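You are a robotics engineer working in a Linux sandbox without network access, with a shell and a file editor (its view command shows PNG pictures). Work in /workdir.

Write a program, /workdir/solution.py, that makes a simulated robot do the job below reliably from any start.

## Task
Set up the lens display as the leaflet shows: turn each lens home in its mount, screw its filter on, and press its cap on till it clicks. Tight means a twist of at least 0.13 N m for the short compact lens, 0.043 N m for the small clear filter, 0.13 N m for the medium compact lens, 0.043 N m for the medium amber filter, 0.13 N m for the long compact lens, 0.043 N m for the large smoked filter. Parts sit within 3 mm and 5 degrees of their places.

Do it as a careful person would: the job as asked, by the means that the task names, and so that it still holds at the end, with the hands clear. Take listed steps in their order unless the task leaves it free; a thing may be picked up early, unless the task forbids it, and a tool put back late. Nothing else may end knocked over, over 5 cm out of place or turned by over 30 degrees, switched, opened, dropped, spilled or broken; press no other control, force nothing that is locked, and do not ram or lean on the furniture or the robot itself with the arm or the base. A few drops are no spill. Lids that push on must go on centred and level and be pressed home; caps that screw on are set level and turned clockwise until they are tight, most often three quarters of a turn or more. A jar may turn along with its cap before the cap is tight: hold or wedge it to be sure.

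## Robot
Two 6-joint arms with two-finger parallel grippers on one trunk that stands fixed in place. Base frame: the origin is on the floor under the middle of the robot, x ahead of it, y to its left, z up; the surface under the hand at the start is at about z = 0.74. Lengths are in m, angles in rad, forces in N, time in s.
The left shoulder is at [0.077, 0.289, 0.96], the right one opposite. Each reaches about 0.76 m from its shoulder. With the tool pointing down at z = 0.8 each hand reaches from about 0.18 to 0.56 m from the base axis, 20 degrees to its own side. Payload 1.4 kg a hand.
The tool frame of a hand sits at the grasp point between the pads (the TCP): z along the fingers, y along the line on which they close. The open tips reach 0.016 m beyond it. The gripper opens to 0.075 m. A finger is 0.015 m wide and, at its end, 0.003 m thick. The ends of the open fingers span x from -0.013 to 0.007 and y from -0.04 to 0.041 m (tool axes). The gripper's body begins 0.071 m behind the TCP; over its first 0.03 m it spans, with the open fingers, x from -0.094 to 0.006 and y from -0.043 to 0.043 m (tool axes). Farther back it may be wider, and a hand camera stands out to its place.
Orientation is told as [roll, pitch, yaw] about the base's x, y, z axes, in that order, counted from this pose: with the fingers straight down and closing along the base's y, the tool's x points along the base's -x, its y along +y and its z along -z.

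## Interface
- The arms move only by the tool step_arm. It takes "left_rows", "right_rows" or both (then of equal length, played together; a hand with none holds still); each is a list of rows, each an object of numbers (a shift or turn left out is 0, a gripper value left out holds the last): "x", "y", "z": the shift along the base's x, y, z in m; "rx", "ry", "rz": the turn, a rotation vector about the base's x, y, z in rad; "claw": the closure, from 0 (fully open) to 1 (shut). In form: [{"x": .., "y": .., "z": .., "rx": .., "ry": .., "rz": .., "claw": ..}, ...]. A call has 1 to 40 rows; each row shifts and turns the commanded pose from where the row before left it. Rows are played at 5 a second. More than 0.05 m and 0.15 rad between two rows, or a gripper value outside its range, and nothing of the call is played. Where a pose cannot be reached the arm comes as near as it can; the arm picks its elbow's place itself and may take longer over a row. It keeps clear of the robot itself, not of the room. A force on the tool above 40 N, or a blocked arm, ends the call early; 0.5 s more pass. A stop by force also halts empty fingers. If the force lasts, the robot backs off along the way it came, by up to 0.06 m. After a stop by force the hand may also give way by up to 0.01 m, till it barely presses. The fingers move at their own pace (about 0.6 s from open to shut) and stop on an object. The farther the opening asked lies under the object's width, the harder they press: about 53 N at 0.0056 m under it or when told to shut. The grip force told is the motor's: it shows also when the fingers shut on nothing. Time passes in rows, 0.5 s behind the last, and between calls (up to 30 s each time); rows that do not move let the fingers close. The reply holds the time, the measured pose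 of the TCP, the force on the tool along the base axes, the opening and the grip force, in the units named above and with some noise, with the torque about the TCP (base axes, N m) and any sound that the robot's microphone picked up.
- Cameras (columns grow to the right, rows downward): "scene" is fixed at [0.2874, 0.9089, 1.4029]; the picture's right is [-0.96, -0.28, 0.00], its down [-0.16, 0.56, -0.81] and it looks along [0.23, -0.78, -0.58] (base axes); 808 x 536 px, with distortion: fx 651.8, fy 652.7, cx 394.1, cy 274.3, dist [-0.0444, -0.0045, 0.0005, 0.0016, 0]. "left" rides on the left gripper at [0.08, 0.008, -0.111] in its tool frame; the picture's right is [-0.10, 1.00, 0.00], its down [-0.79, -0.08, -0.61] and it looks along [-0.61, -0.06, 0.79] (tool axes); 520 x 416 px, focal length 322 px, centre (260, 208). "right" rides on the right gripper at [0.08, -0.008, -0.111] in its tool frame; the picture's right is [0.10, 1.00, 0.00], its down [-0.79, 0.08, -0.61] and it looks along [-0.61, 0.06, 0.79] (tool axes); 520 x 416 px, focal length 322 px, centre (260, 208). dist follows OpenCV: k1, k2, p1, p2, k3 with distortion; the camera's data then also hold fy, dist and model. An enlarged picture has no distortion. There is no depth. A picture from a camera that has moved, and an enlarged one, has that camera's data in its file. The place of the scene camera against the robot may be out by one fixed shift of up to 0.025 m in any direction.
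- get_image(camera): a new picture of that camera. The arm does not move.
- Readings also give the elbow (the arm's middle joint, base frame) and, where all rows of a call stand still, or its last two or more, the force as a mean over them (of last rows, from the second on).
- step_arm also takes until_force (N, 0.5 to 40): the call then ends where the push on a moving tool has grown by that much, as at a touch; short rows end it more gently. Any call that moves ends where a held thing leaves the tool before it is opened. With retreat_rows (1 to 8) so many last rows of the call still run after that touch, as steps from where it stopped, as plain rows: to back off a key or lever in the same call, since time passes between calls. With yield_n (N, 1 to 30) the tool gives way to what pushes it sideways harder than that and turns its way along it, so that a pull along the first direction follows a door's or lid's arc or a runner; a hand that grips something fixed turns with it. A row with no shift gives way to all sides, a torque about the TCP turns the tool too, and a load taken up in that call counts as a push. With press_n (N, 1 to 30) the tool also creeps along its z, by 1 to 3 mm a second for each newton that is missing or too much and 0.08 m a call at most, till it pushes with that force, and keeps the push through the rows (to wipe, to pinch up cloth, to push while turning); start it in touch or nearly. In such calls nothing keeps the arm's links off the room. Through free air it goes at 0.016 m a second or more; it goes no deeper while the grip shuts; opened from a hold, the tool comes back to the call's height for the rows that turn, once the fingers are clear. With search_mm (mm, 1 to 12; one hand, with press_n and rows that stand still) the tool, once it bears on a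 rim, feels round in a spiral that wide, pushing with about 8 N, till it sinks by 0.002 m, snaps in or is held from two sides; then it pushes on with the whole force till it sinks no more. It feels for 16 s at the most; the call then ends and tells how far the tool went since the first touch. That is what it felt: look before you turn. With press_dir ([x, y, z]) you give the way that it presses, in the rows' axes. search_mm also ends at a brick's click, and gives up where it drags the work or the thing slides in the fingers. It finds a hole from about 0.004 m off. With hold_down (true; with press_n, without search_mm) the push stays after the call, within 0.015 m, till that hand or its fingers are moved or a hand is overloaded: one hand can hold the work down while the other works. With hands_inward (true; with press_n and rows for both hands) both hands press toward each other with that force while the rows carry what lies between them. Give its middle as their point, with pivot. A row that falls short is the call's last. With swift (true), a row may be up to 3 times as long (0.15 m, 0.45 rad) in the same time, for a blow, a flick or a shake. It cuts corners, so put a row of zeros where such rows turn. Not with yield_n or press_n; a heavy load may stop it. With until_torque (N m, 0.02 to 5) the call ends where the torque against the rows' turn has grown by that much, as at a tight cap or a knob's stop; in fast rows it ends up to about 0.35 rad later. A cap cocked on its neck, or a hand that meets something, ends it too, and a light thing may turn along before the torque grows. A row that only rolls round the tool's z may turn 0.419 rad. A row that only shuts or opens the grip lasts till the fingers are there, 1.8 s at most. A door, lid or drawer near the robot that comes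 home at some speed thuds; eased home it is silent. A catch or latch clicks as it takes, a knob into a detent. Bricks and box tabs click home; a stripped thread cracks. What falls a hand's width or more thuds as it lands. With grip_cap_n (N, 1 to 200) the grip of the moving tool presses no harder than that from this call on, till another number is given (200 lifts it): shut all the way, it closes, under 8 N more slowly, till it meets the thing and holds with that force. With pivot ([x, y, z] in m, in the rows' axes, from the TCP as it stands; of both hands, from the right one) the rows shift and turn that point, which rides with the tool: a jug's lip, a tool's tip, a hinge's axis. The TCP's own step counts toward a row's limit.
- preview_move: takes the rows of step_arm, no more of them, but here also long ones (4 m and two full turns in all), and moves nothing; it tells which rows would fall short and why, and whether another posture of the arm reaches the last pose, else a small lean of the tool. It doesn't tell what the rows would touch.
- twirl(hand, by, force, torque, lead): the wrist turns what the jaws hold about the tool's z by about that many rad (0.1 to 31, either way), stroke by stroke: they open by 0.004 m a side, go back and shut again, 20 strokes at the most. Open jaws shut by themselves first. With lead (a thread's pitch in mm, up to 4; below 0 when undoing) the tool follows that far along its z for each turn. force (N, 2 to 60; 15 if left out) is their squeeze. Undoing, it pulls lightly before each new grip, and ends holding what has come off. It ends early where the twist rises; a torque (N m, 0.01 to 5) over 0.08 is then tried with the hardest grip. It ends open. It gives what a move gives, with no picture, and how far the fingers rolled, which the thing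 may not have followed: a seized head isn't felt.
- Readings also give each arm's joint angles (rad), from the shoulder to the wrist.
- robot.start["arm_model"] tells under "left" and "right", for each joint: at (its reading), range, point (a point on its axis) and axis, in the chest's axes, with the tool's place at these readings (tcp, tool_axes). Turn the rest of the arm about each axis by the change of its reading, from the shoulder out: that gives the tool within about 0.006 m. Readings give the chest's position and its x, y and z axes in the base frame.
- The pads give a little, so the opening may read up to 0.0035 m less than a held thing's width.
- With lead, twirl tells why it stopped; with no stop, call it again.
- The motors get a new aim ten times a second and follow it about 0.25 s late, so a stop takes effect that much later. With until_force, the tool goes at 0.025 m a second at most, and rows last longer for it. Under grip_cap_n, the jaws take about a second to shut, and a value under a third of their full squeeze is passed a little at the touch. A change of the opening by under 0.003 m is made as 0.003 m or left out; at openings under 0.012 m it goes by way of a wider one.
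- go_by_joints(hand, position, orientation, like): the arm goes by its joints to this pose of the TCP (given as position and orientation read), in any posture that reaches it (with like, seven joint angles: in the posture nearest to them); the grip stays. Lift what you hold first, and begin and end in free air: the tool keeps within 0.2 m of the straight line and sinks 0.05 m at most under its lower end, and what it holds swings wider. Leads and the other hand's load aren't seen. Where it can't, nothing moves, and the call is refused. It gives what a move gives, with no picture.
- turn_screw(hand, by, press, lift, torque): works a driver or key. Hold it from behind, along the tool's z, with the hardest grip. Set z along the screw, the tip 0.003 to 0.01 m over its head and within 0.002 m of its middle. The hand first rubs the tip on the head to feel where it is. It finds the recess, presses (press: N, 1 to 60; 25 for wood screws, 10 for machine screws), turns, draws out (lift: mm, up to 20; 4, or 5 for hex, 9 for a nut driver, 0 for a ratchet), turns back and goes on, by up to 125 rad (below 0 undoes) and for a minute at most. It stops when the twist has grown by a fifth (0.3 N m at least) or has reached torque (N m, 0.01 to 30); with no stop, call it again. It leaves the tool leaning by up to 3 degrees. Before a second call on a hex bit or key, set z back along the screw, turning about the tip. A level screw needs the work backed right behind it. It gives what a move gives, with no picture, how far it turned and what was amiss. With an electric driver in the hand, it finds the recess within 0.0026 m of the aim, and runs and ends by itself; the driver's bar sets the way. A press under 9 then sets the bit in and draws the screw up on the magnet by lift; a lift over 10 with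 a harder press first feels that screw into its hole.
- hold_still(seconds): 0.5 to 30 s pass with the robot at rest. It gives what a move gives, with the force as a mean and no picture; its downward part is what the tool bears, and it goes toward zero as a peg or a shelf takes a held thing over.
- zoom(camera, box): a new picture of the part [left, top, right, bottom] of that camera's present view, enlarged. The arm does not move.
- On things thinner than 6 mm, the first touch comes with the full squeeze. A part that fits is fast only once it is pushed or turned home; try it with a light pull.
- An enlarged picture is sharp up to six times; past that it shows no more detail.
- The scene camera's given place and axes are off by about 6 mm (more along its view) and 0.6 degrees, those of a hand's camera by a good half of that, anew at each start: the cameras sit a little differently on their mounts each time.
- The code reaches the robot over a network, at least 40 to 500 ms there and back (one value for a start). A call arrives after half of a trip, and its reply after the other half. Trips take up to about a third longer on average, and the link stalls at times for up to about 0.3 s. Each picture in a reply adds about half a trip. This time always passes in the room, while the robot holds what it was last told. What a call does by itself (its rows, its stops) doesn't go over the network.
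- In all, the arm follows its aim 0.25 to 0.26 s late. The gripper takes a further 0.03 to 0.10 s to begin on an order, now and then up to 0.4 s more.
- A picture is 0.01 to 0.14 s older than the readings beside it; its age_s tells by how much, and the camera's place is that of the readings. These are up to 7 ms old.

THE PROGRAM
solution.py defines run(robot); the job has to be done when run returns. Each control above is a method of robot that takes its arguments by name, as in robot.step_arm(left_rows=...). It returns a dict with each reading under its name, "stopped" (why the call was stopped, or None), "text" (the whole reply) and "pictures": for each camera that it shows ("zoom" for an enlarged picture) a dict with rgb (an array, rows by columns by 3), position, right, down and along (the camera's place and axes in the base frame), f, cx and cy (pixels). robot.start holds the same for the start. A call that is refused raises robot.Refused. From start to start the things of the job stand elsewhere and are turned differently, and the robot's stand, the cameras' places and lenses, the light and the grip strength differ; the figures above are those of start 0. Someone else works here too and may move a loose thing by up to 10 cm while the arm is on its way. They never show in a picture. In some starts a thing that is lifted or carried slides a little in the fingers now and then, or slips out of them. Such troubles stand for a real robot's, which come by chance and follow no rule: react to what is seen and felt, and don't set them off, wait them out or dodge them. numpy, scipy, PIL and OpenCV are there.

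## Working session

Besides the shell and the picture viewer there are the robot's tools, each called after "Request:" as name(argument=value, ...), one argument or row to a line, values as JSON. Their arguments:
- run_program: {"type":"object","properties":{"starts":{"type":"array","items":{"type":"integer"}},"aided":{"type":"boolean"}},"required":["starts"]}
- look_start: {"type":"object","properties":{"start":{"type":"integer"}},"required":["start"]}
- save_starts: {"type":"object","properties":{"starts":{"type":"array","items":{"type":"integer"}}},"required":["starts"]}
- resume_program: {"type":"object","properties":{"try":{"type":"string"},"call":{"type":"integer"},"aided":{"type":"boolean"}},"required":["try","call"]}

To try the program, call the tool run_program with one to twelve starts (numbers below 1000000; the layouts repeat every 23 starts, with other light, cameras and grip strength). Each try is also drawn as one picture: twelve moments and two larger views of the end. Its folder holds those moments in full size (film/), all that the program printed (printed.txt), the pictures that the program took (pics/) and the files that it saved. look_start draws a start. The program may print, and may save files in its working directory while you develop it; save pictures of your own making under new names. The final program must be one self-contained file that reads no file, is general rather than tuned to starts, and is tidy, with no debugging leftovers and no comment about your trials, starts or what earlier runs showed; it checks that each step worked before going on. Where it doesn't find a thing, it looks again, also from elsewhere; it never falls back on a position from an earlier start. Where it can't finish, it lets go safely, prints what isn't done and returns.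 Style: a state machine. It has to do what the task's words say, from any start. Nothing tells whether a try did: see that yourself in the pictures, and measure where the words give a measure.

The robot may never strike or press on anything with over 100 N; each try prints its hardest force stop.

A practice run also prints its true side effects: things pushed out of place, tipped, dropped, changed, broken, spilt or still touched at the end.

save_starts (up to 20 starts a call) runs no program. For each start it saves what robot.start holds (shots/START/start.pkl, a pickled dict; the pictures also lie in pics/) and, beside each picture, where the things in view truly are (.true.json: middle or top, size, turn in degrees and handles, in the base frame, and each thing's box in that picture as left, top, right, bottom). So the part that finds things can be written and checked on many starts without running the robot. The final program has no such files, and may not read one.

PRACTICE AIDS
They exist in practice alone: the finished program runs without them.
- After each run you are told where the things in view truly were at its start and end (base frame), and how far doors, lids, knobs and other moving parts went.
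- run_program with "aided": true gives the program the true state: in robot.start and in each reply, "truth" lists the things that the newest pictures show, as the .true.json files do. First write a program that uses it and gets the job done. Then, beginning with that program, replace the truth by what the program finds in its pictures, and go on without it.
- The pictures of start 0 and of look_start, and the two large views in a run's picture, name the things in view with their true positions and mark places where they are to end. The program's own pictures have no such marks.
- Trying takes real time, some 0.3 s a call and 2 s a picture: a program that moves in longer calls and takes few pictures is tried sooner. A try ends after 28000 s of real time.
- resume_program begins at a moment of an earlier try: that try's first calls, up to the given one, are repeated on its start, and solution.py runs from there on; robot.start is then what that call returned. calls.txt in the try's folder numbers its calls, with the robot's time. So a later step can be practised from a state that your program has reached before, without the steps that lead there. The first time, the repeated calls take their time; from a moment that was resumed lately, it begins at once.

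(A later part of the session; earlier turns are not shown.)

```bash
cd /workdir/src; cat p5_*.py p6_*.py
```

```text
# ---------------------------------------------------------------------------------------------------------------
# One arm: its corrected readings, its camera and its moves
# ---------------------------------------------------------------------------------------------------------------

class Trouble(Exception):
    """A step did not work; the message says how."""


OPEN = 0.075
STIFFNESS = np.array([80, 80, 80, 10, 10, 10.0])
BACKLASH = np.array([0.17, 0.55, 0.25, 0.3, 0.25, 0.3]) * DEG
MOST_LEAD = BACKLASH + 1.3 * DEG
LIFT = np.array([0, -1, 0.25, 0.75, 0, 0])
BODY = np.concatenate([
    np.stack(grid([-0.088, -0.044, 0], [-0.04, 0, 0.04], [-0.077, -0.098], [0.007]), 1),
    [[0.08, 0, -0.111, 0.022], [0.045, 0, -0.125, 0.014], [0.01, 0, -0.135, 0.014],
     [-0.044, 0, -0.125, 0.036], [-0.044, 0, -0.17, 0.04]]])


def eased(count):
    """Fractions of a move that starts and ends gently."""
    return 0.5 - 0.5 * np.cos(np.arange(1, count + 1) * math.pi / count)


def wrench(force=(0, 0, 0), torque=(0, 0, 0)):
    return np.concatenate([force, torque]).astype(float)


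def wrist_sag(q):
    return np.multiply.outer(0.02 * np.sin(q[..., 1:4].sum(-1)), np.eye(6)[3])


class Arm:
    """Joint angles `q` are as the motors read them; poses are corrected by the calibration."""

    def __init__(self, robot, hand):
        self.robot, self.hand = robot, hand
        self.offsets, self.shift = np.zeros(6), np.zeros(3)
        self.held = self.hold = self.sound = None
        self.note(robot.start)
        self.aim, self.load = self.q, wrench()
        picture = robot.start["pictures"][hand]
        self.given_mount = self.mount = forward(hand, self.q).inverse() @ camera_of(picture)
        self.white = white_of(picture["rgb"])
        self.lens = View(picture, Pose(), self.white)

    # Readings

    def note(self, reply):
        self.reply = reply
        roll, pitch, yaw = reply[self.hand + "_orientation"]
        axes = turn(UP, yaw) @ turn(Y, pitch) @ turn(X, roll) @ FINGERS_DOWN
        self.q = inverse(self.hand, Pose(reply[self.hand + "_position"], axes))
        self.gap = reply[self.hand + "_finger_gap"]
        for line in reply["text"].splitlines():
            if line.startswith("heard:"):
                self.sound = line.split()[-1]

    def pose_at(self, q):
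        return forward(self.hand, q + self.offsets + wrist_sag(q)).shifted(self.shift)

    def joints(self, pose):
        q = inverse(self.hand, pose.shifted(-self.shift))
        return q - self.offsets - wrist_sag(q)

    def within_reach(self, pose):
        return np.clip(self.joints(pose), JOINT_LOW + np.eye(6)[2] * 0.06, JOINT_HIGH)

    @property
    def pose(self):
        return self.pose_at(self.q)

    def heading_to(self, point):
        return math.atan2(*(point - SHOULDER[self.hand])[1::-1])

    def room(self, q):
        """How far the nearest joint is from its stop; a nearly straight elbow counts as at its stop."""
        return np.minimum(q - JOINT_LOW - np.eye(6)[2] * 0.12, JOINT_HIGH - q).min(-1)

    # Pictures

    def view_of(self, picture, gap):
        tool = self.pose_at(inverse(self.hand, camera_of(picture) @ self.given_mount.inverse()))
        return View(picture, tool @ self.mount, self.white, [tool @ s for s in Fingers(gap).screens(0.0012)])

    def picture(self, box=None):
        """A picture taken at rest, for the camera's place is that of a later moment than the picture."""
        for _ in range(4):
            before = self.pose
            if box is None:
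                picture = self.robot.get_image(camera=self.hand)["pictures"][self.hand]
            else:
                picture = self.robot.zoom(camera=self.hand, box=box)["pictures"]["zoom"]
            self.q = inverse(self.hand, camera_of(picture) @ self.given_mount.inverse())
            if length(self.pose.p - before.p) < 0.0005:
                break
            self.note(self.robot.hold_still(seconds=0.5))
        return picture

    def look(self, points=None, margin=0.0):
        """A view, enlarged round the points if there are any."""
        box = None
        if points is not None:
            box = box_round(self.lens, (self.pose @ self.mount).inverse() @ points, margin)
        return self.view_of(self.picture(box), self.gap)

    # Commands

    def sync(self):
        """Gives the aim as a whole pose, for the robot's sum of the rows drifts away from it."""
        pose = forward(self.hand, self.aim)
        angles = Rotation.from_matrix(pose.R @ FINGERS_DOWN).as_euler("xyz")
        self.note(self.robot.go_by_joints(hand=self.hand, position=pose.p.tolist(), orientation=angles.tolist(),
                                          like=self.reply[self.hand + "_joint angles"]))
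        if self.reply["stopped"]:
            self.aim, self.load = self.q, wrench()

    def send(self, aims, gap=None, **options):
        """Plays joint aims as rows. Gives the reason if the robot stopped early."""
        poses = forward(self.hand, np.array([self.aim, *aims]))
        rows = []
        for step in poses[:-1].gap_to(poses[1:]):
            count = int(max(length(step[:3]) / 0.049, length(step[3:]) / 0.149)) + 1
            rows += [dict(zip(("x", "y", "z", "rx", "ry", "rz"), (step / count).tolist())) for _ in range(count)]
        if gap is not None:
            rows[0]["claw"] = float(np.clip(1 - gap / OPEN, 0, 1))
        for first in range(0, len(rows), 40):
            self.note(self.robot.step_arm(**{self.hand + "_rows": rows[first:first + 40]}, **options))
            if self.reply["stopped"]:
                self.aim, self.load = self.q, wrench()
                return self.reply["stopped"]
        self.aim = np.array(aims[-1])
        return None

    def give(self, q, load):
        """How far the soft joints must be led to exert this wrench."""
        return (jacobian(self.hand, q).swapaxes(-1, -2) @ load[..., None])[..., 0] / STIFFNESS

    def play(self, path, load=None, **options):
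        """Follows joint angles, leading each joint by its backlash and by what the load needs."""
        load = wrench() if load is None else load
        if self.held is not None and not self.held.seated:
            load = load + wrench(UP * self.held.weight)
        side = np.clip((self.aim - self.q - self.give(self.q, self.load)) / BACKLASH, -1, 1)
        ramp = np.minimum(np.arange(1, len(path) + 1) / min(3, len(path)), 1)[:, None]
        aims = path + self.give(path, self.load + (load - self.load) * ramp)
        for aim, step in zip(aims, np.diff([self.q, *path], axis=0)):
            side = np.clip(side + step / 0.002, -1, 1)
            aim += BACKLASH * side
        self.load = load
        return self.send(aims, **options)

    def follow(self, poses, load=None, **options):
        return self.play(self.within_reach(poses), load, **options)

    def line(self, goal, pace=0.015, load=None, **options):
        """A straight move of about `pace` metres a row."""
        start = self.pose
        step = start.gap_to(goal)
        count = int(max(length(step[:3]) / pace, length(step[3:]) / 0.07)) + 1
        return self.follow(start.moved(eased(count)[:, None] * step), load, **options)

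    def nudge(self, goal, point):
        """One correction towards the goal that leaves alone the joints whose move would hardly matter."""
        lead, steady = self.aim - self.q, self.give(self.q, self.load)
        error = (self.pose @ Pose(point)).gap_to(goal @ Pose(point))
        error[2] *= 0.7 if error[2] < -0.003 else 1
        weights = np.array([1, 1, 0.7, 0.05, 0.05, 0.02])
        damping = np.array([0.12, 0.08, 0.05, 0.015, 0.015, 0.02]) * (1 if length(error[:3]) < 0.0025 else 0.1)
        J = jacobian(self.hand, self.q)
        J[:3] += np.cross(J[3:].T, self.pose.R @ point).T
        J *= weights[:, None]
        step = np.linalg.solve(J.T @ J + np.diag(damping ** 2), J.T @ (error * weights))
        step *= np.abs(step) * length(J.T) > 0.00025
        way = np.sign(step)
        lead = np.where(way != 0, steady + way * np.maximum(way * (lead - steady), BACKLASH), lead)
        lead = np.clip(lead, steady - MOST_LEAD, steady + MOST_LEAD)
        count = int(length(error[:3]) / 0.004) + 1
        return self.send([self.q + lead + step * (k + 1) / count for k in range(count)])

    def settle(self, goal, across, height, point=np.zeros(3)):
        """Corrects till this point of the tool is where the goal has it, within limits that widen if the joints
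        keep sticking and slipping."""
        for tries in range(30):
            error, slack = goal @ point - self.pose @ point, max(1, tries / 10)
            if length(error[:2]) < across * slack and abs(error[2]) < height * math.sqrt(slack):
                return
            if self.nudge(goal, point):
                break
        raise Trouble("the hand does not get to its place")

    def lower(self, goal, push):
        """Goes down to the goal and on till something bears the hand, and pushes on that."""
        self.line(goal, pace=0.003)
        for load in (wrench(), wrench(UP * -push)):
            for _ in range(6):
                height = self.pose.p[2]
                self.follow(goal.shifted(np.outer(height - goal.p[2] - np.array([0.0015, 0.003]), UP)), load)
                if height - self.pose.p[2] < 0.0012:
                    break

    def press(self, load, rows=2, at=None):
        """Exerts a wrench where the hand is, or at the given pose."""
        q = self.q if at is None else self.joints(at)
        before, self.load = self.load, load
        return self.send([q + self.give(q, before + (load - before) * (k + 1) / rows) for k in range(rows)])

    def placing(self, target):
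        """The tool pose, nearest to the present one, that gives the held part the target's place and axis."""
        now = self.pose @ self.hold
        return Pose(target.p, rot(swing(now.axis, target.axis)) @ now.R) @ self.hold.inverse()

    def set_gap(self, gap, squeeze=None):
        options = {} if squeeze is None else {"grip_cap_n": squeeze}
        self.send([self.aim], gap, **options)

    # Keeping clear

    def clearances(self, tools, gap, obstacles, carried=None):
        """Least distances of the fingers and of the rest of the hand from each obstacle."""
        thin = Fingers(gap).points() if carried is None else np.concatenate([Fingers(gap).points(), carried])
        fingers, body = tools @ thin, tools @ BODY[:, :3]
        return (np.stack([thing.distance(fingers).min(-1) for thing in obstacles], -1),
                np.stack([(thing.distance(body) - BODY[:, 3]).min(-1) for thing in obstacles], -1))

    def travel(self, goal, obstacles, gap=None):
        """Goes to a pose by the joints, in as flat an arch as clears the obstacles."""
        end = self.within_reach(goal)
        s = np.linspace(0, 1, 41)[:, None]
        arch = np.sin(np.minimum(np.minimum(s, 1 - s) / 0.35, 1) * math.pi / 2)
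        lifts = np.array([0, 0.05, 0.1, 0.16, 0.24, 0.34, 0.46, 0.6])
        paths = self.q + s * (end - self.q) + lifts[:, None, None] * arch * LIFT
        paths[..., 3] = np.minimum(paths[..., 3], max(JOINT_HIGH[3] - 0.05, self.q[3], end[3]))
        tools = self.pose_at(paths)
        carried = None if self.held is None else self.hold @ self.held.hull()
        clear = np.minimum(*self.clearances(tools, max(self.gap, gap or 0), obstacles, carried))
        from_start, from_end = (length(tools.p[0] - tools.p[0, k])[:, None] for k in (0, -1))
        wanted = np.minimum(0.035, np.minimum(clear[0, 0] + 0.25 * from_start, clear[0, -1] + 0.25 * from_end))
        best = (np.maximum(wanted - 0.003 - clear, 0).max((1, 2)) + 0.01 * lifts).argmin()
        steps = tools[best, :-1].gap_to(tools[best, 1:])
        time = np.cumsum([0, *np.maximum(length(steps[:, :3]) / 0.028, length(steps[:, 3:]) / 0.085)])
        moments = eased(int(time[-1]) + 2) * time[-1]
        if self.play(np.stack([np.interp(moments, time, q) for q in paths[best].T], 1), gap=gap):
            raise Trouble(f"the {self.hand} arm was stopped on its way ({self.reply['stopped']})")
        self.sync()


def box_round(view, points, margin):
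    """A box of the picture's shape round the pixels of the points, with a margin in metres."""
    uv = view.project(points)
    low, high = uv.min(0), uv.max(0)
    size = high - low + 2 * margin * view.scale(points.mean(0))
    size = view.size * np.clip((size / view.size).max(), 1 / 6, 1)
    corner = np.clip((low + high - size) / 2, 0, view.size - size)
    return [int(round(value)) for value in (*corner, *(corner + size))]


def calibrate_camera(arm, pictures):
    """Finds where the camera sits, from pictures of the open fingers."""
    fingers = Fingers(OPEN)
    views = [View(picture, arm.given_mount, arm.white) for picture in pictures]
    guesses = [slide(view, fingers, Pose(arm.given_mount.axis * depth), 0.008)[1]
               for view in views for depth in (-0.008, 0, 0.008)]
    spread = (0.005, 0.005, 0.005, 0.002, 0.002, 0.002)
    fit = max((fit_pose(views, fingers, guess, (0.002, 0.001, 0.0006), spread, prior=Pose()) for guess in guesses),
              key=Fit.count)
    if fit.share() < 0.5:
        raise Trouble(f"the {arm.hand} camera does not show the fingers")
    arm.mount = fit.pose.inverse() @ arm.given_mount


def calibrate_joints(arms, rail, sights):
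    """Finds the offsets of the arms' readings, and the rail's place, from sights of the rail in many postures.

    A sight is an arm, its joint readings, the rail's pose in its tool frame and that pose's covariance.
    """
    spread = np.array([*np.array([0.8, 0.6, 0.6, 2, 1.3, 2.2]) * DEG, 0.01, 0.01, 0.01, 0.005, 0.005, 0.005])
    mounts, guess = [arm.mount for arm in arms], rail.pose
    weights = [np.linalg.cholesky(np.linalg.inv(covariance)).T for *_, covariance in sights]

    def errors(x):
        rail.pose = Pose([guess.p[0] + x[-3], guess.p[1] + x[-2], TABLE], turn(UP, x[-1]) @ guess.R)
        parts = []
        for arm, mount, own in zip(arms, mounts, x[:-3].reshape(-1, 12)):
            arm.offsets, arm.shift, arm.mount = own[:6], own[6:9], Pose(R=rot(own[9:])) @ mount
            parts.append(own / spread)
            mine = [(sight, weight) for sight, weight in zip(sights, weights) if sight[0] is arm]
            for (_, q, seen, _), weight in mine:
                tool = arm.pose_at(q)
                parts.append(weight @ (tool @ Pose(R=rot(own[9:])) @ seen).gap_to(rail.pose))
                parts.append((tool.p - forward(arm.hand, q).p) / (0.008 * math.sqrt(len(mine))))
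        return np.concatenate(parts)

    errors(least_squares(errors, np.zeros(12 * len(arms) + 3), loss="soft_l1", f_scale=2, x_scale=0.01).x)


# ---------------------------------------------------------------------------------------------------------------
# Choosing the arm, the grasp and the way
# ---------------------------------------------------------------------------------------------------------------

HEADINGS = np.arange(36) * 10 * DEG
BACK_OFF, HOVER = 0.045, 0.05
DETOUR = 1.0


def lack(value, least, plenty):
    """0 where there is plenty, 1 at the least that will do, infinite below that."""
    return np.where(value < least, np.inf, np.clip((plenty - value) / (plenty - least), 0, 1) ** 2)


def upright(pose):
    return pose.axis[2] > math.cos(30 * DEG)


def squared(pose):
    """The pose of a round part without its turn about its own axis, and level if it nearly is."""
    return pointing(pose.p, UP if pose.axis[2] > math.cos(7 * DEG) else pose.axis)


def opening(part):
    return min(2 * part.radius + 0.02, OPEN)


def strain(arm, tools, gap, things, least_bend=0.2):
    """How awkward each tool pose is for the arm: 0 is easy, infinite will not do."""
    q = arm.joints(tools)
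    room = np.minimum(q - JOINT_LOW, JOINT_HIGH - q)
    cost = (lack(room[..., [0, 1, 3, 4]].min(-1), 0.05, 0.3) + lack(room[..., 5], 0.08, 0.4)
            + lack(room[..., 2], least_bend, 0.8) + 0.1 * q[..., 5] ** 2 + 0.2 * (q[..., 4] - math.pi / 2) ** 2)
    usable = np.isfinite(cost)
    fingers, body = arm.clearances(tools[usable], gap, [Table, Leaflet, *things])
    cost[usable] += (lack(fingers[:, 0], 0.001, 0.003) + lack(fingers[:, 2:].min(1, initial=1), 0.003, 0.012)
                     + 2 * lack(body[:, 0], 0.01, 0.045) + lack(body[:, 2:].min(1, initial=1), 0.006, 0.03)
                     + 20 * np.maximum(-body[:, 1], 0))
    return cost


def handling(arm, part, tools, things):
    """The strain of taking or releasing the part with these tool poses, with the ways there and away."""
    cost = strain(arm, tools, opening(part), things)
    usable = np.isfinite(cost)
    for way in (tools[usable].axis * -BACK_OFF, UP * HOVER):
        cost[usable] += 0.3 * strain(arm, tools[usable].shifted(way), opening(part), things, least_bend=0.05)
    return cost


class Grips:
    """Ways to hold a part: pairs of lean and depth, each at any heading."""

    def __init__(self, part, leans, depths, cost):
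        self.part, (leans, depths) = part, grid(leans * DEG, depths)
        self.poses = part.grip(*np.broadcast_arrays(HEADINGS, leans[:, None], depths[:, None]))
        self.leans, self.depths, self.cost = leans, depths, cost(leans, depths)

    def costs(self, arm, places, things, wanted=True):
        """The cost for each place of the part, each grip and each heading; only for the wanted grips."""
        wanted = np.broadcast_to(wanted, self.leans.shape)
        tools = Pose(places.p[..., None, None, :], places.R[..., None, None, :, :]) @ self.poses[wanted]
        cost = np.full(places.p.shape[:-1] + self.poses.p.shape[:-1], np.inf)
        if wanted.any():
            cost[..., wanted, :] = handling(arm, self.part, tools, things)
        return cost


def grips_from_above(part):
    if isinstance(part, Disc):
        return Grips(part, np.arange(0, 46, 5), [part.bite], lambda lean, depth: 1.5 * lean ** 2)
    return Grips(part, np.arange(0, 63, 4), [part.bite, 0.009], lambda lean, depth: lean ** 2 + 100 * (part.bite - depth))


def grips_from_aside(lens):
    return Grips(lens, np.arange(-140, 141, 10), lens.height * np.array([0.3, 0.5, 0.7]),
                 lambda lean, depth: 20 * (depth / lens.height - 0.5) ** 2)


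class Move:
    """Take the part with this arm and grip and put it in this place on the table; with no place, on its seat."""

    def __init__(self, cost, arm, grip, place):
        self.cost, self.arm, self.grip, self.place = cost, arm, grip, place


def resting(part, spots, axes):
    """Poses of the part on the table, with its middle over each of the spots and its axis each of these ways."""
    poses = [pointing((spot + axis * part.height / 2) * [1, 1, 0] + UP * part.resting_height(axis), axis)
             for spot in spots for axis in axes]
    return Pose([pose.p for pose in poses], [pose.R for pose in poses])


def apart_from(things, part):
    """The things, without the part and what it is to sit on."""
    stack = [part]
    while isinstance(stack[-1].base, Part):
        stack.append(stack[-1].base)
    return [thing for thing in things if thing not in stack]


def plan_move(arms, part, spots, things):
    """The first move of the easiest way to the seat: straight there, by way of a standing place on the table,
    or, for a lens that points the wrong way, by way of a lying place too. None if there is no way."""
    pose, things = squared(part.pose), [thing for thing in things if thing is not part]
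    last = grips_from_above(part)
    first = last if upright(pose) or isinstance(part, Disc) else grips_from_aside(part)
    take = {arm: first.costs(arm, pose, things) + first.cost[:, None] for arm in arms}
    usable = {arm: np.isfinite(take[arm].min(-1)) for arm in arms}
    takers = [arm for arm in arms if usable[arm].any()]
    seat = {arm: last.costs(arm, part.seat(), apart_from(things, part), last.leans < 46 * DEG).min(-1) + last.cost
            for arm in arms}
    moves = []

    def consider(arm, onward, places=None):
        cost = take[arm].min(-1) + onward
        if np.isfinite(cost.min()):
            place, grip = np.unravel_index(cost.argmin(), cost.shape)
            moves.append(Move(cost.min(), arm, first.poses[grip, take[arm][grip].argmin()],
                              None if places is None else places[place]))

    def putting(arm, grips, places, wanted):
        return grips.costs(arm, places, things, wanted).min(-1) + grips.cost + length(places.p - pose.p)[:, None]

    for arm in takers if first is last else ():
        consider(arm, seat[arm][None])
    if not takers or not len(spots) or any(move.cost < 2 * DETOUR for move in moves):
        return min(moves, key=lambda move: move.cost, default=None)

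    standing = resting(part, spots, [UP])
    from_standing = DETOUR + length(standing.p - part.seat().p) + np.min(
        [(putting(arm, last, standing, np.isfinite(seat[arm])) + seat[arm]).min(-1) for arm in arms], 0)
    for arm in takers:
        consider(arm, putting(arm, first, standing, usable[arm]) + from_standing[:, None], standing)

    for arm in takers if first is not last and not any(move.cost < 6 * DETOUR for move in moves) else ():
        handy = spots[np.argsort(np.abs(length(spots - SHOULDER[arm.hand]) - 0.48) + 0.2 * length(spots - pose.p))[:4]]
        lying, raising = resting(part, handy, spokes(8)), np.abs(first.leans) < 61 * DEG
        raised = (putting(arm, first, standing, raising) + from_standing[:, None]).min(0)
        at_lying = putting(arm, first, lying, usable[arm] | raising)
        consider(arm, at_lying + (at_lying + raised).min(-1, keepdims=True) + DETOUR, lying)
    return min(moves, key=lambda move: move.cost, default=None)


def plan_stroke(arms, part, things):
    """The arm and its grips, from start to end, for a long and easy clockwise stroke on the seated part."""
    strokes = []
    for arm, lean in itertools.product(arms, np.arange(0, 46, 5) * DEG):
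        headings = arm.heading_to(part.pose.p) + np.arange(110, -111, -5) * DEG
        grips = part.grip(headings, lean + 0 * headings, part.bite)
        cost = strain(arm, Pose(part.pose.p) @ grips, opening(part), apart_from(things, part), least_bend=0.35)
        for start in range(len(headings) - 1):
            total = np.maximum.accumulate(cost[start:])[1:] + 1.5 / (headings[start] - headings[start + 1:])
            strokes.append((total.min() + 1.5 * lean ** 2, arm, grips[start:start + total.argmin() + 2]))
    cost, arm, grips = min(strokes, key=lambda stroke: stroke[0])
    if not np.isfinite(cost):
        raise Trouble("no arm can turn it where it sits")
    return arm, grips


def plan_roll(arm, lens, things):
    """The pose of the shut fingers on top of a lying lens, and the level way that rolls it towards the arm."""
    way = unit(np.cross(lens.pose.axis, UP))
    way *= np.sign(way @ (SHOULDER[arm.hand] - lens.middle))
    over, along, heading, lean, roll = grid(np.array([30, 20, 10, 0]) * DEG, [-0.012, 0, 0.012], [-0.2, 0, 0.2],
                                            np.arange(40, 91, 5) * DEG, np.array([-90, 0, 90]) * DEG)
    tips = (lens.middle + np.outer(along, lens.pose.axis)
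            + (lens.radius + 0.003) * (np.outer(np.cos(over), UP) - np.outer(np.sin(over), way)))
    R = tool_axes(arm.heading_to(lens.middle) + heading, lean) @ turn(UP, roll)
    tools = Pose(tips - R @ UP * Fingers.TIP, R)
    cost = strain(arm, tools, 0, [thing for thing in things if thing is not lens]) - 3 * over + 20 * np.abs(along) + lean
    if not np.isfinite(cost.min()):
        raise Trouble("it lies out of reach")
    best = cost.argmin()
    return tools[best], way * lens.radius * (over[best] + math.sin(over[best]) + 0.5)


def vantage(arm, point, things, distance, lean=0.1, sideways=0.0):
    """A tool pose, near the wished one, from which the hand's camera shows the point clear of the fingers."""
    far, leans, turns = grid(distance + np.array([-0.03, 0, 0.03, 0.06, 0.1, 0.15, 0.22]), np.arange(-0.4, 0.95, 0.1),
                             sideways + np.arange(-0.6, 0.61, 0.2))
    R = tool_axes(arm.heading_to(point) + turns, leans)
    tools = Pose(point - R @ [-0.37, 0, 0.93] * far[:, None] - R @ arm.mount.p, R)
    cost = (strain(arm, tools, OPEN, things, least_bend=0.35) + lack(tools.p[:, 2], TABLE + 0.11, TABLE + 0.12)
            + 4 * np.abs(far - distance) + np.abs(leans - lean) + 0.6 * np.abs(turns - sideways))
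    return tools[cost.argmin()] if np.isfinite(cost.min()) else None
```

```bash
cd /workdir/src; sed -n 1,300p p7_*.py
```

```text
# ---------------------------------------------------------------------------------------------------------------
# The job, as a state machine
# ---------------------------------------------------------------------------------------------------------------

LOOKOUTS = {"left": ((0.3, 0.05), (-0.5, 0.05), (-0.65, 0.5), (-0.1, 0.5), (0.45, 0.5)),
            "right": ((-0.2, 0.0), (0.3, 0.0), (0.0, 0.35), (0.6, 0.35))}
RAIL_VIEWS = ((0.28, -0.2, 0.9), (0.3, 0.4, 0.0), (0.33, 0.1, 0.4), (0.28, -0.2, -0.9))
FINGER_BOX = [110, 110, 410, 350]
FINE = (0.003, 0.002, 0.001, 0.0007)
SETBACKS, WELL_SEATED = 10, 0.72
TURNING_GRIP, CARRYING_GRIP = 20, 32
CAP_FORCES, SNAPS = (7, 10, 13, 16, 19), ("snap", "click")
SEEK = np.array([[0, 0, 0], [0, 0, 0], [-1, 0, 0], [1, 0, 0], [0, 0, 0], [0, 1, 0], [0, -1, 0], [-1.6, 0, 0]]) * 0.0016


def lookout(hand, heading, lean):
    return Pose(SHOULDER[hand] + turn(UP, heading) @ [0.24, 0, 0.02], tool_axes(heading, lean))


def levelled(pose):
    return Pose([*pose.p[:2], TABLE], turn(UP, math.atan2(pose.R[1, 0], pose.R[0, 0])))


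def merit(fit):
    return fit.share() ** 2 * math.sqrt(fit.count())


class Job:
    """Each state is a method that does one step, checks it, and gives the next state."""

    def __init__(self, robot):
        self.robot = robot
        self.arms = [Arm(robot, hand) for hand in SIDE]
        self.rail, self.parts = make_things()
        self.waiting = list(self.parts)
        self.arm = self.part = self.move = None
        self.pictures, self.spots = [], np.zeros((0, 3))
        self.setbacks = self.moves = self.tries = 0
        self.display_lost = False

    def run(self):
        state = self.survey
        while state:
            try:
                state = state()
            except (Trouble, self.robot.Refused) as trouble:
                print(f"{self.part.name if self.part else 'looking round'}: {trouble}")
                self.setbacks += 1
                state = self.recover if self.setbacks < SETBACKS + 3 else None
        undone = [part.name for part in self.parts if not part.done]
        print("Not done: " + ", ".join(undone) if undone else "The lens display is set up.")

    # What is known

    def placed(self):
        """The parts whose places are known, brought up to date."""
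        for part in self.parts:
            if part.seated and isinstance(part, Disc):
                part.pose = part.seat()
        if self.arm and self.arm.held and not self.arm.held.seated:
            self.arm.held.pose = self.arm.pose @ self.arm.hold
        return [part for part in self.parts if part.pose is not None]

    def things(self):
        return [thing for thing in (self.rail, *self.placed()) if thing.pose is not None and thing is not self.arm.held]

    def free(self):
        """The spots of bare table that nothing has come to since."""
        return self.spots[np.all([thing.distance(self.spots + UP * 0.01) > 0.055 for thing in self.things()], 0)]

    # Moving and looking

    def use(self, arm):
        """Makes this arm the working one, with the other out of its way."""
        if arm is not self.arm:
            self.arm, = (other for other in self.arms if other is not arm)
            self.park()
            self.arm = arm

    def nearest_arm(self, point):
        return min(self.arms, key=lambda arm: length(point - SHOULDER[arm.hand]))

    def park(self):
        self.go(lookout(self.arm.hand, -0.85 * SIDE[self.arm.hand], 0), OPEN)

    def go(self, tool, gap=None):
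        self.arm.travel(tool, [Table, Leaflet, *self.things()], gap)

    def view_from_afar(self, point, distance, lean=0.1, sideways=0.0):
        """Goes where the camera shows the point; tells whether the arm can."""
        tool = vantage(self.arm, point, self.things(), distance, lean, sideways)
        if tool is not None:
            self.go(tool, None if self.arm.held else OPEN)
        return tool is not None

    def scene_view(self):
        self.park()
        height, width = self.robot.start["pictures"]["scene"]["rgb"].shape[:2]
        picture = self.robot.zoom(camera="scene", box=[0, 0, width, height])["pictures"]["zoom"]
        return View(picture, camera_of(picture), white_of(picture["rgb"]))

    def views_all_round(self):
        for arm in sorted(self.arms, key=lambda arm: arm is not self.arm):
            self.use(arm)
            for heading, lean in LOOKOUTS[arm.hand]:
                self.go(lookout(arm.hand, heading, lean), OPEN)
                yield arm.look()
        yield self.scene_view()

    def search(self, views, wanted):
        """Gives the wanted parts the poses at which the views show them best, and the others of them none."""
        for part in wanted:
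            part.pose = None
        for kind in (Lens, Disc):
            sought, others, found = [part for part in wanted if isinstance(part, kind)], self.placed(), []
            for view in views if sought else ():
                if kind is Lens:
                    fits = [(lens, match_lens(view, lens, pixel, others))
                            for lens in sought for pixel in band_pixels(view, lens, self.rail, others)]
                    found += [(lens, fit) for lens, fit in fits if lens.matches(fit)]
                else:
                    loose = [part for part in self.parts if isinstance(part, Disc) and part not in others]
                    found += [(disc, fit) for disc, fit in find_discs(view, loose, others) if disc in sought
                              and min(length(fit.pose.p - self.rail.mount(c).p) for c in self.rail.colours) > 0.025]
            for part, fit in sorted(found, key=lambda item: -merit(item[1])):
                if part.pose is None and all(other.distance(fit.pose.p) > 0.005 for other in self.placed()):
                    part.pose = fit.pose

    def match(self, view, shape, guess, reach, spread, tilts=(np.zeros(3),)):
        """The best fit of the shape within about `reach` of the guess, which may also be tilted in these ways."""
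        others = [part for part in self.placed()
                  if part is not shape and not (isinstance(shape, Lens) and part in shape.riders())]
        if isinstance(shape, Lens) and shape.lifted:
            others.append(Bore(self.rail.mount(shape.colour)))
        ray = unit(guess.p - view.camera.p)
        starts = [slide(view, shape, guess.shifted(ray * depth).turned(tilt), reach, others)[1]
                  for depth in ((0, -0.008, 0.008) if reach > 0.01 else (0,)) for tilt in tilts]
        return max((fit_pose([view], shape, start, FINE, spread, others, guess) for start in starts), key=Fit.count)

    def sight(self, part, reach):
        """Looks at a loose part from close by and corrects its pose; tells whether it is there."""
        view = self.arm.look(part.pose @ part.hull(), reach + 0.006)
        guess = squared(part.pose)
        tilt = 0.02 if isinstance(part, Disc) and guess.axis[2] == 1 else 0.15
        fit = self.match(view, part, guess, reach, np.array([0.012, 0.012, 0.012, tilt, tilt, 0.15]))
        if part.matches(fit):
            part.pose = fit.pose
        return part.matches(fit)

    def view_seat(self, margin):
        """An enlarged view of the lens that the part belongs on, or of its bare mount."""
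        lens = self.part.lens()
        points = (lens.pose if lens.seated else lens.seat()) @ (lens.hull() * [1.2, 1.2, 1])
        if not lens.seated:
            points = points[points[:, 2] < TABLE + 0.03]
        return self.arm.look(np.concatenate([points, self.part.seat() @ (SPOKES * self.part.radius)]), margin)

    def match_seat(self, view, reach):
        lens, give = self.part.lens(), 0.008 if reach > 0.01 else 0.002
        shape = lens if lens.seated else self.rail
        return shape, self.match(view, shape, shape.pose, reach, np.array([give, give, give, 0.01, 0.01, 0.02]))

    def sight_seat(self, reach, least=0.0):
        """Corrects the place of the display from a close look at the part's seat; tells whether that is there."""
        shape, fit = self.match_seat(self.view_seat(reach + 0.004), reach)
        if not shape.matches(fit) or fit.share() < least:
            return False
        lens = self.part.lens()
        near = shape.pose.inverse() @ (lens.pose.p if lens.seated else self.rail.mount(lens.colour).p)
        shift = fit.pose @ near - shape.pose @ near
        for thing in (self.rail, *(part for part in self.parts if part.seated)):
            thing.pose = thing.pose.shifted(shift)
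        return True

    def close_in(self, goal):
        """Goes to goal(), a pose near the seat, and looks again till a look hardly changes where that is."""
        for _ in range(4):
            before = goal()
            self.arm.line(before, pace=0.008)
            if not (self.sight_seat(0.004) or self.sight_seat(0.025)):
                raise Trouble("its seat does not show from close by")
            if length(goal().p - before.p) < 0.004:
                return

    def sight_held(self):
        """Corrects the pose of the part in the hand, which may have slid or swivelled on the pads."""
        arm, part = self.arm, self.part
        self.check_hold()
        axes = np.kron(np.eye(2), arm.pose.R)
        for reach, give, swivels in ((0.005, 0.002, (0, -3, 3)), (0.028, 0.015, (0, -4, 4, -12, 12, -24, 24))):
            guess = arm.pose @ arm.hold
            view = arm.look(guess @ part.hull(), reach + 0.003)
            spread = axes @ np.diag(np.square([give, 0.0005, give, 0.01, 20 * give, 0.01])) @ axes.T
            fit = self.match(view, part, guess, reach, spread, np.outer(swivels, arm.pose.R[:, 1]) * DEG)
            if part.matches(fit):
                arm.hold = arm.pose.inverse() @ fit.pose
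                return True
        return False

    def sits(self):
        """Whether the part shows on its seat: a lens true in its mount, a disc in the outline of its lens."""
        part, shares = self.part, []
        if isinstance(part, Lens):
            return self.sight_seat(0.02, WELL_SEATED)
        if not self.sight_seat(0.02):
            return False
        view = self.view_seat(0.008)
        for part.seated, part.pose in ((False, None), (True, part.seat())):
            shares.append(self.match_seat(view, 0.003)[1].share())
        return shares[1] > shares[0]

    def gripped(self):
        """How much wider than the part the thing between the fingers is."""
        return self.arm.gap - 2 * self.part.radius

    def holds(self):
        return -0.0045 < self.gripped() < 0.003

    def check_hold(self):
        if not self.holds():
            raise Trouble("it is not in the fingers")

    def release(self):
        arm = self.arm
        arm.press(wrench(), rows=1)
        arm.set_gap(opening(self.part))
        arm.held, self.part.lifted = None, False
        arm.line(arm.pose.shifted(arm.pose.axis * -BACK_OFF + UP * 0.01))

    def tool_at(self, place):
        """The easiest tool pose that puts the held part in this place."""
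        tools = place @ Pose(R=turn(UP, HEADINGS)) @ self.arm.hold.inverse()
        cost = handling(self.arm, self.part, tools, apart_from(self.things(), self.part))
        if not np.isfinite(cost.min()):
            raise Trouble("the way it sits in the hand, it can't be put there")
        return tools[cost.argmin()]

    def hover_over(self, tool):
        """A pose above this one and, if there is room, beyond it, so that the held part shows clear of its seat."""
        arm, things = self.arm, self.things()
        beyond = unit((tool.p - (tool @ arm.mount).p) * [1, 1, 0])
        tools = tool.shifted(UP * HOVER + np.outer([0.035, 0.02, 0], beyond))
        clear = arm.clearances(tools, arm.gap, things, arm.hold @ arm.held.hull())[0].min(-1)
        usable = (strain(arm, tools, arm.gap, things, least_bend=0.1) < 1.5) & (clear > 0.015)
        return tools[usable.argmax() if usable.any() else -1]

    # States: getting to know the table

    def survey(self):
        for arm in self.arms:
            arm.sync()
        self.pictures = []
        for arm in self.arms:
            self.use(arm)
            pictures, fingers = [], []
            for heading, lean in LOOKOUTS[arm.hand]:
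                self.go(lookout(arm.hand, heading, lean), OPEN)
                pictures.append(arm.picture())
                if lean < 0.1:
                    fingers.append(arm.picture(FINGER_BOX))
            arm.white = np.median([white_of(picture["rgb"]) for picture in pictures], 0)
            calibrate_camera(arm, fingers)
            self.pictures += [(arm, picture) for picture in pictures]
        return self.calibrate

    def calibrate(self):
        rail = self.rail
        found = [find_rail(arm.view_of(picture, OPEN), rail) for arm, picture in self.pictures]
        found = [item for item in found if item] or [find_rail(self.scene_view(), rail)]
        if found[0] is None:
            raise Trouble("the rail is not to be seen")
        fit, rail.colours = max(found, key=lambda item: item[0].count())
        rail.pose = levelled(fit.pose)
        for arm in reversed(self.arms):
            self.use(arm)
            for wish in RAIL_VIEWS:
                if self.view_from_afar(rail.pose.p, *wish):
                    self.pictures.append((arm, arm.picture()))
        calibrate_joints(self.arms, rail, list(rail_sights(rail, self.pictures)))
        views = [arm.view_of(picture, OPEN) for arm, picture in self.pictures]
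        self.spots = free_spots(views)
        self.search(views, self.parts)
        return self.next_part

    def find_display(self):
        """Looks for the rail, which is not where it was, and moves what is known of it and its lenses there."""
        rail = self.rail
        self.use(self.nearest_arm(rail.pose.p))
        nearby = (self.arm.look() for wish in RAIL_VIEWS if self.view_from_afar(rail.pose.p, *wish))
        for view in itertools.chain(nearby, self.views_all_round()):
            found = find_rail(view, Rail())
            if found:
                rail.pose, rail.colours = levelled(found[0].pose), found[1]
                for lens in self.parts[:3]:
                    if lens.seated:
                        lens.pose = lens.seat()
                break
        self.display_lost = False
```

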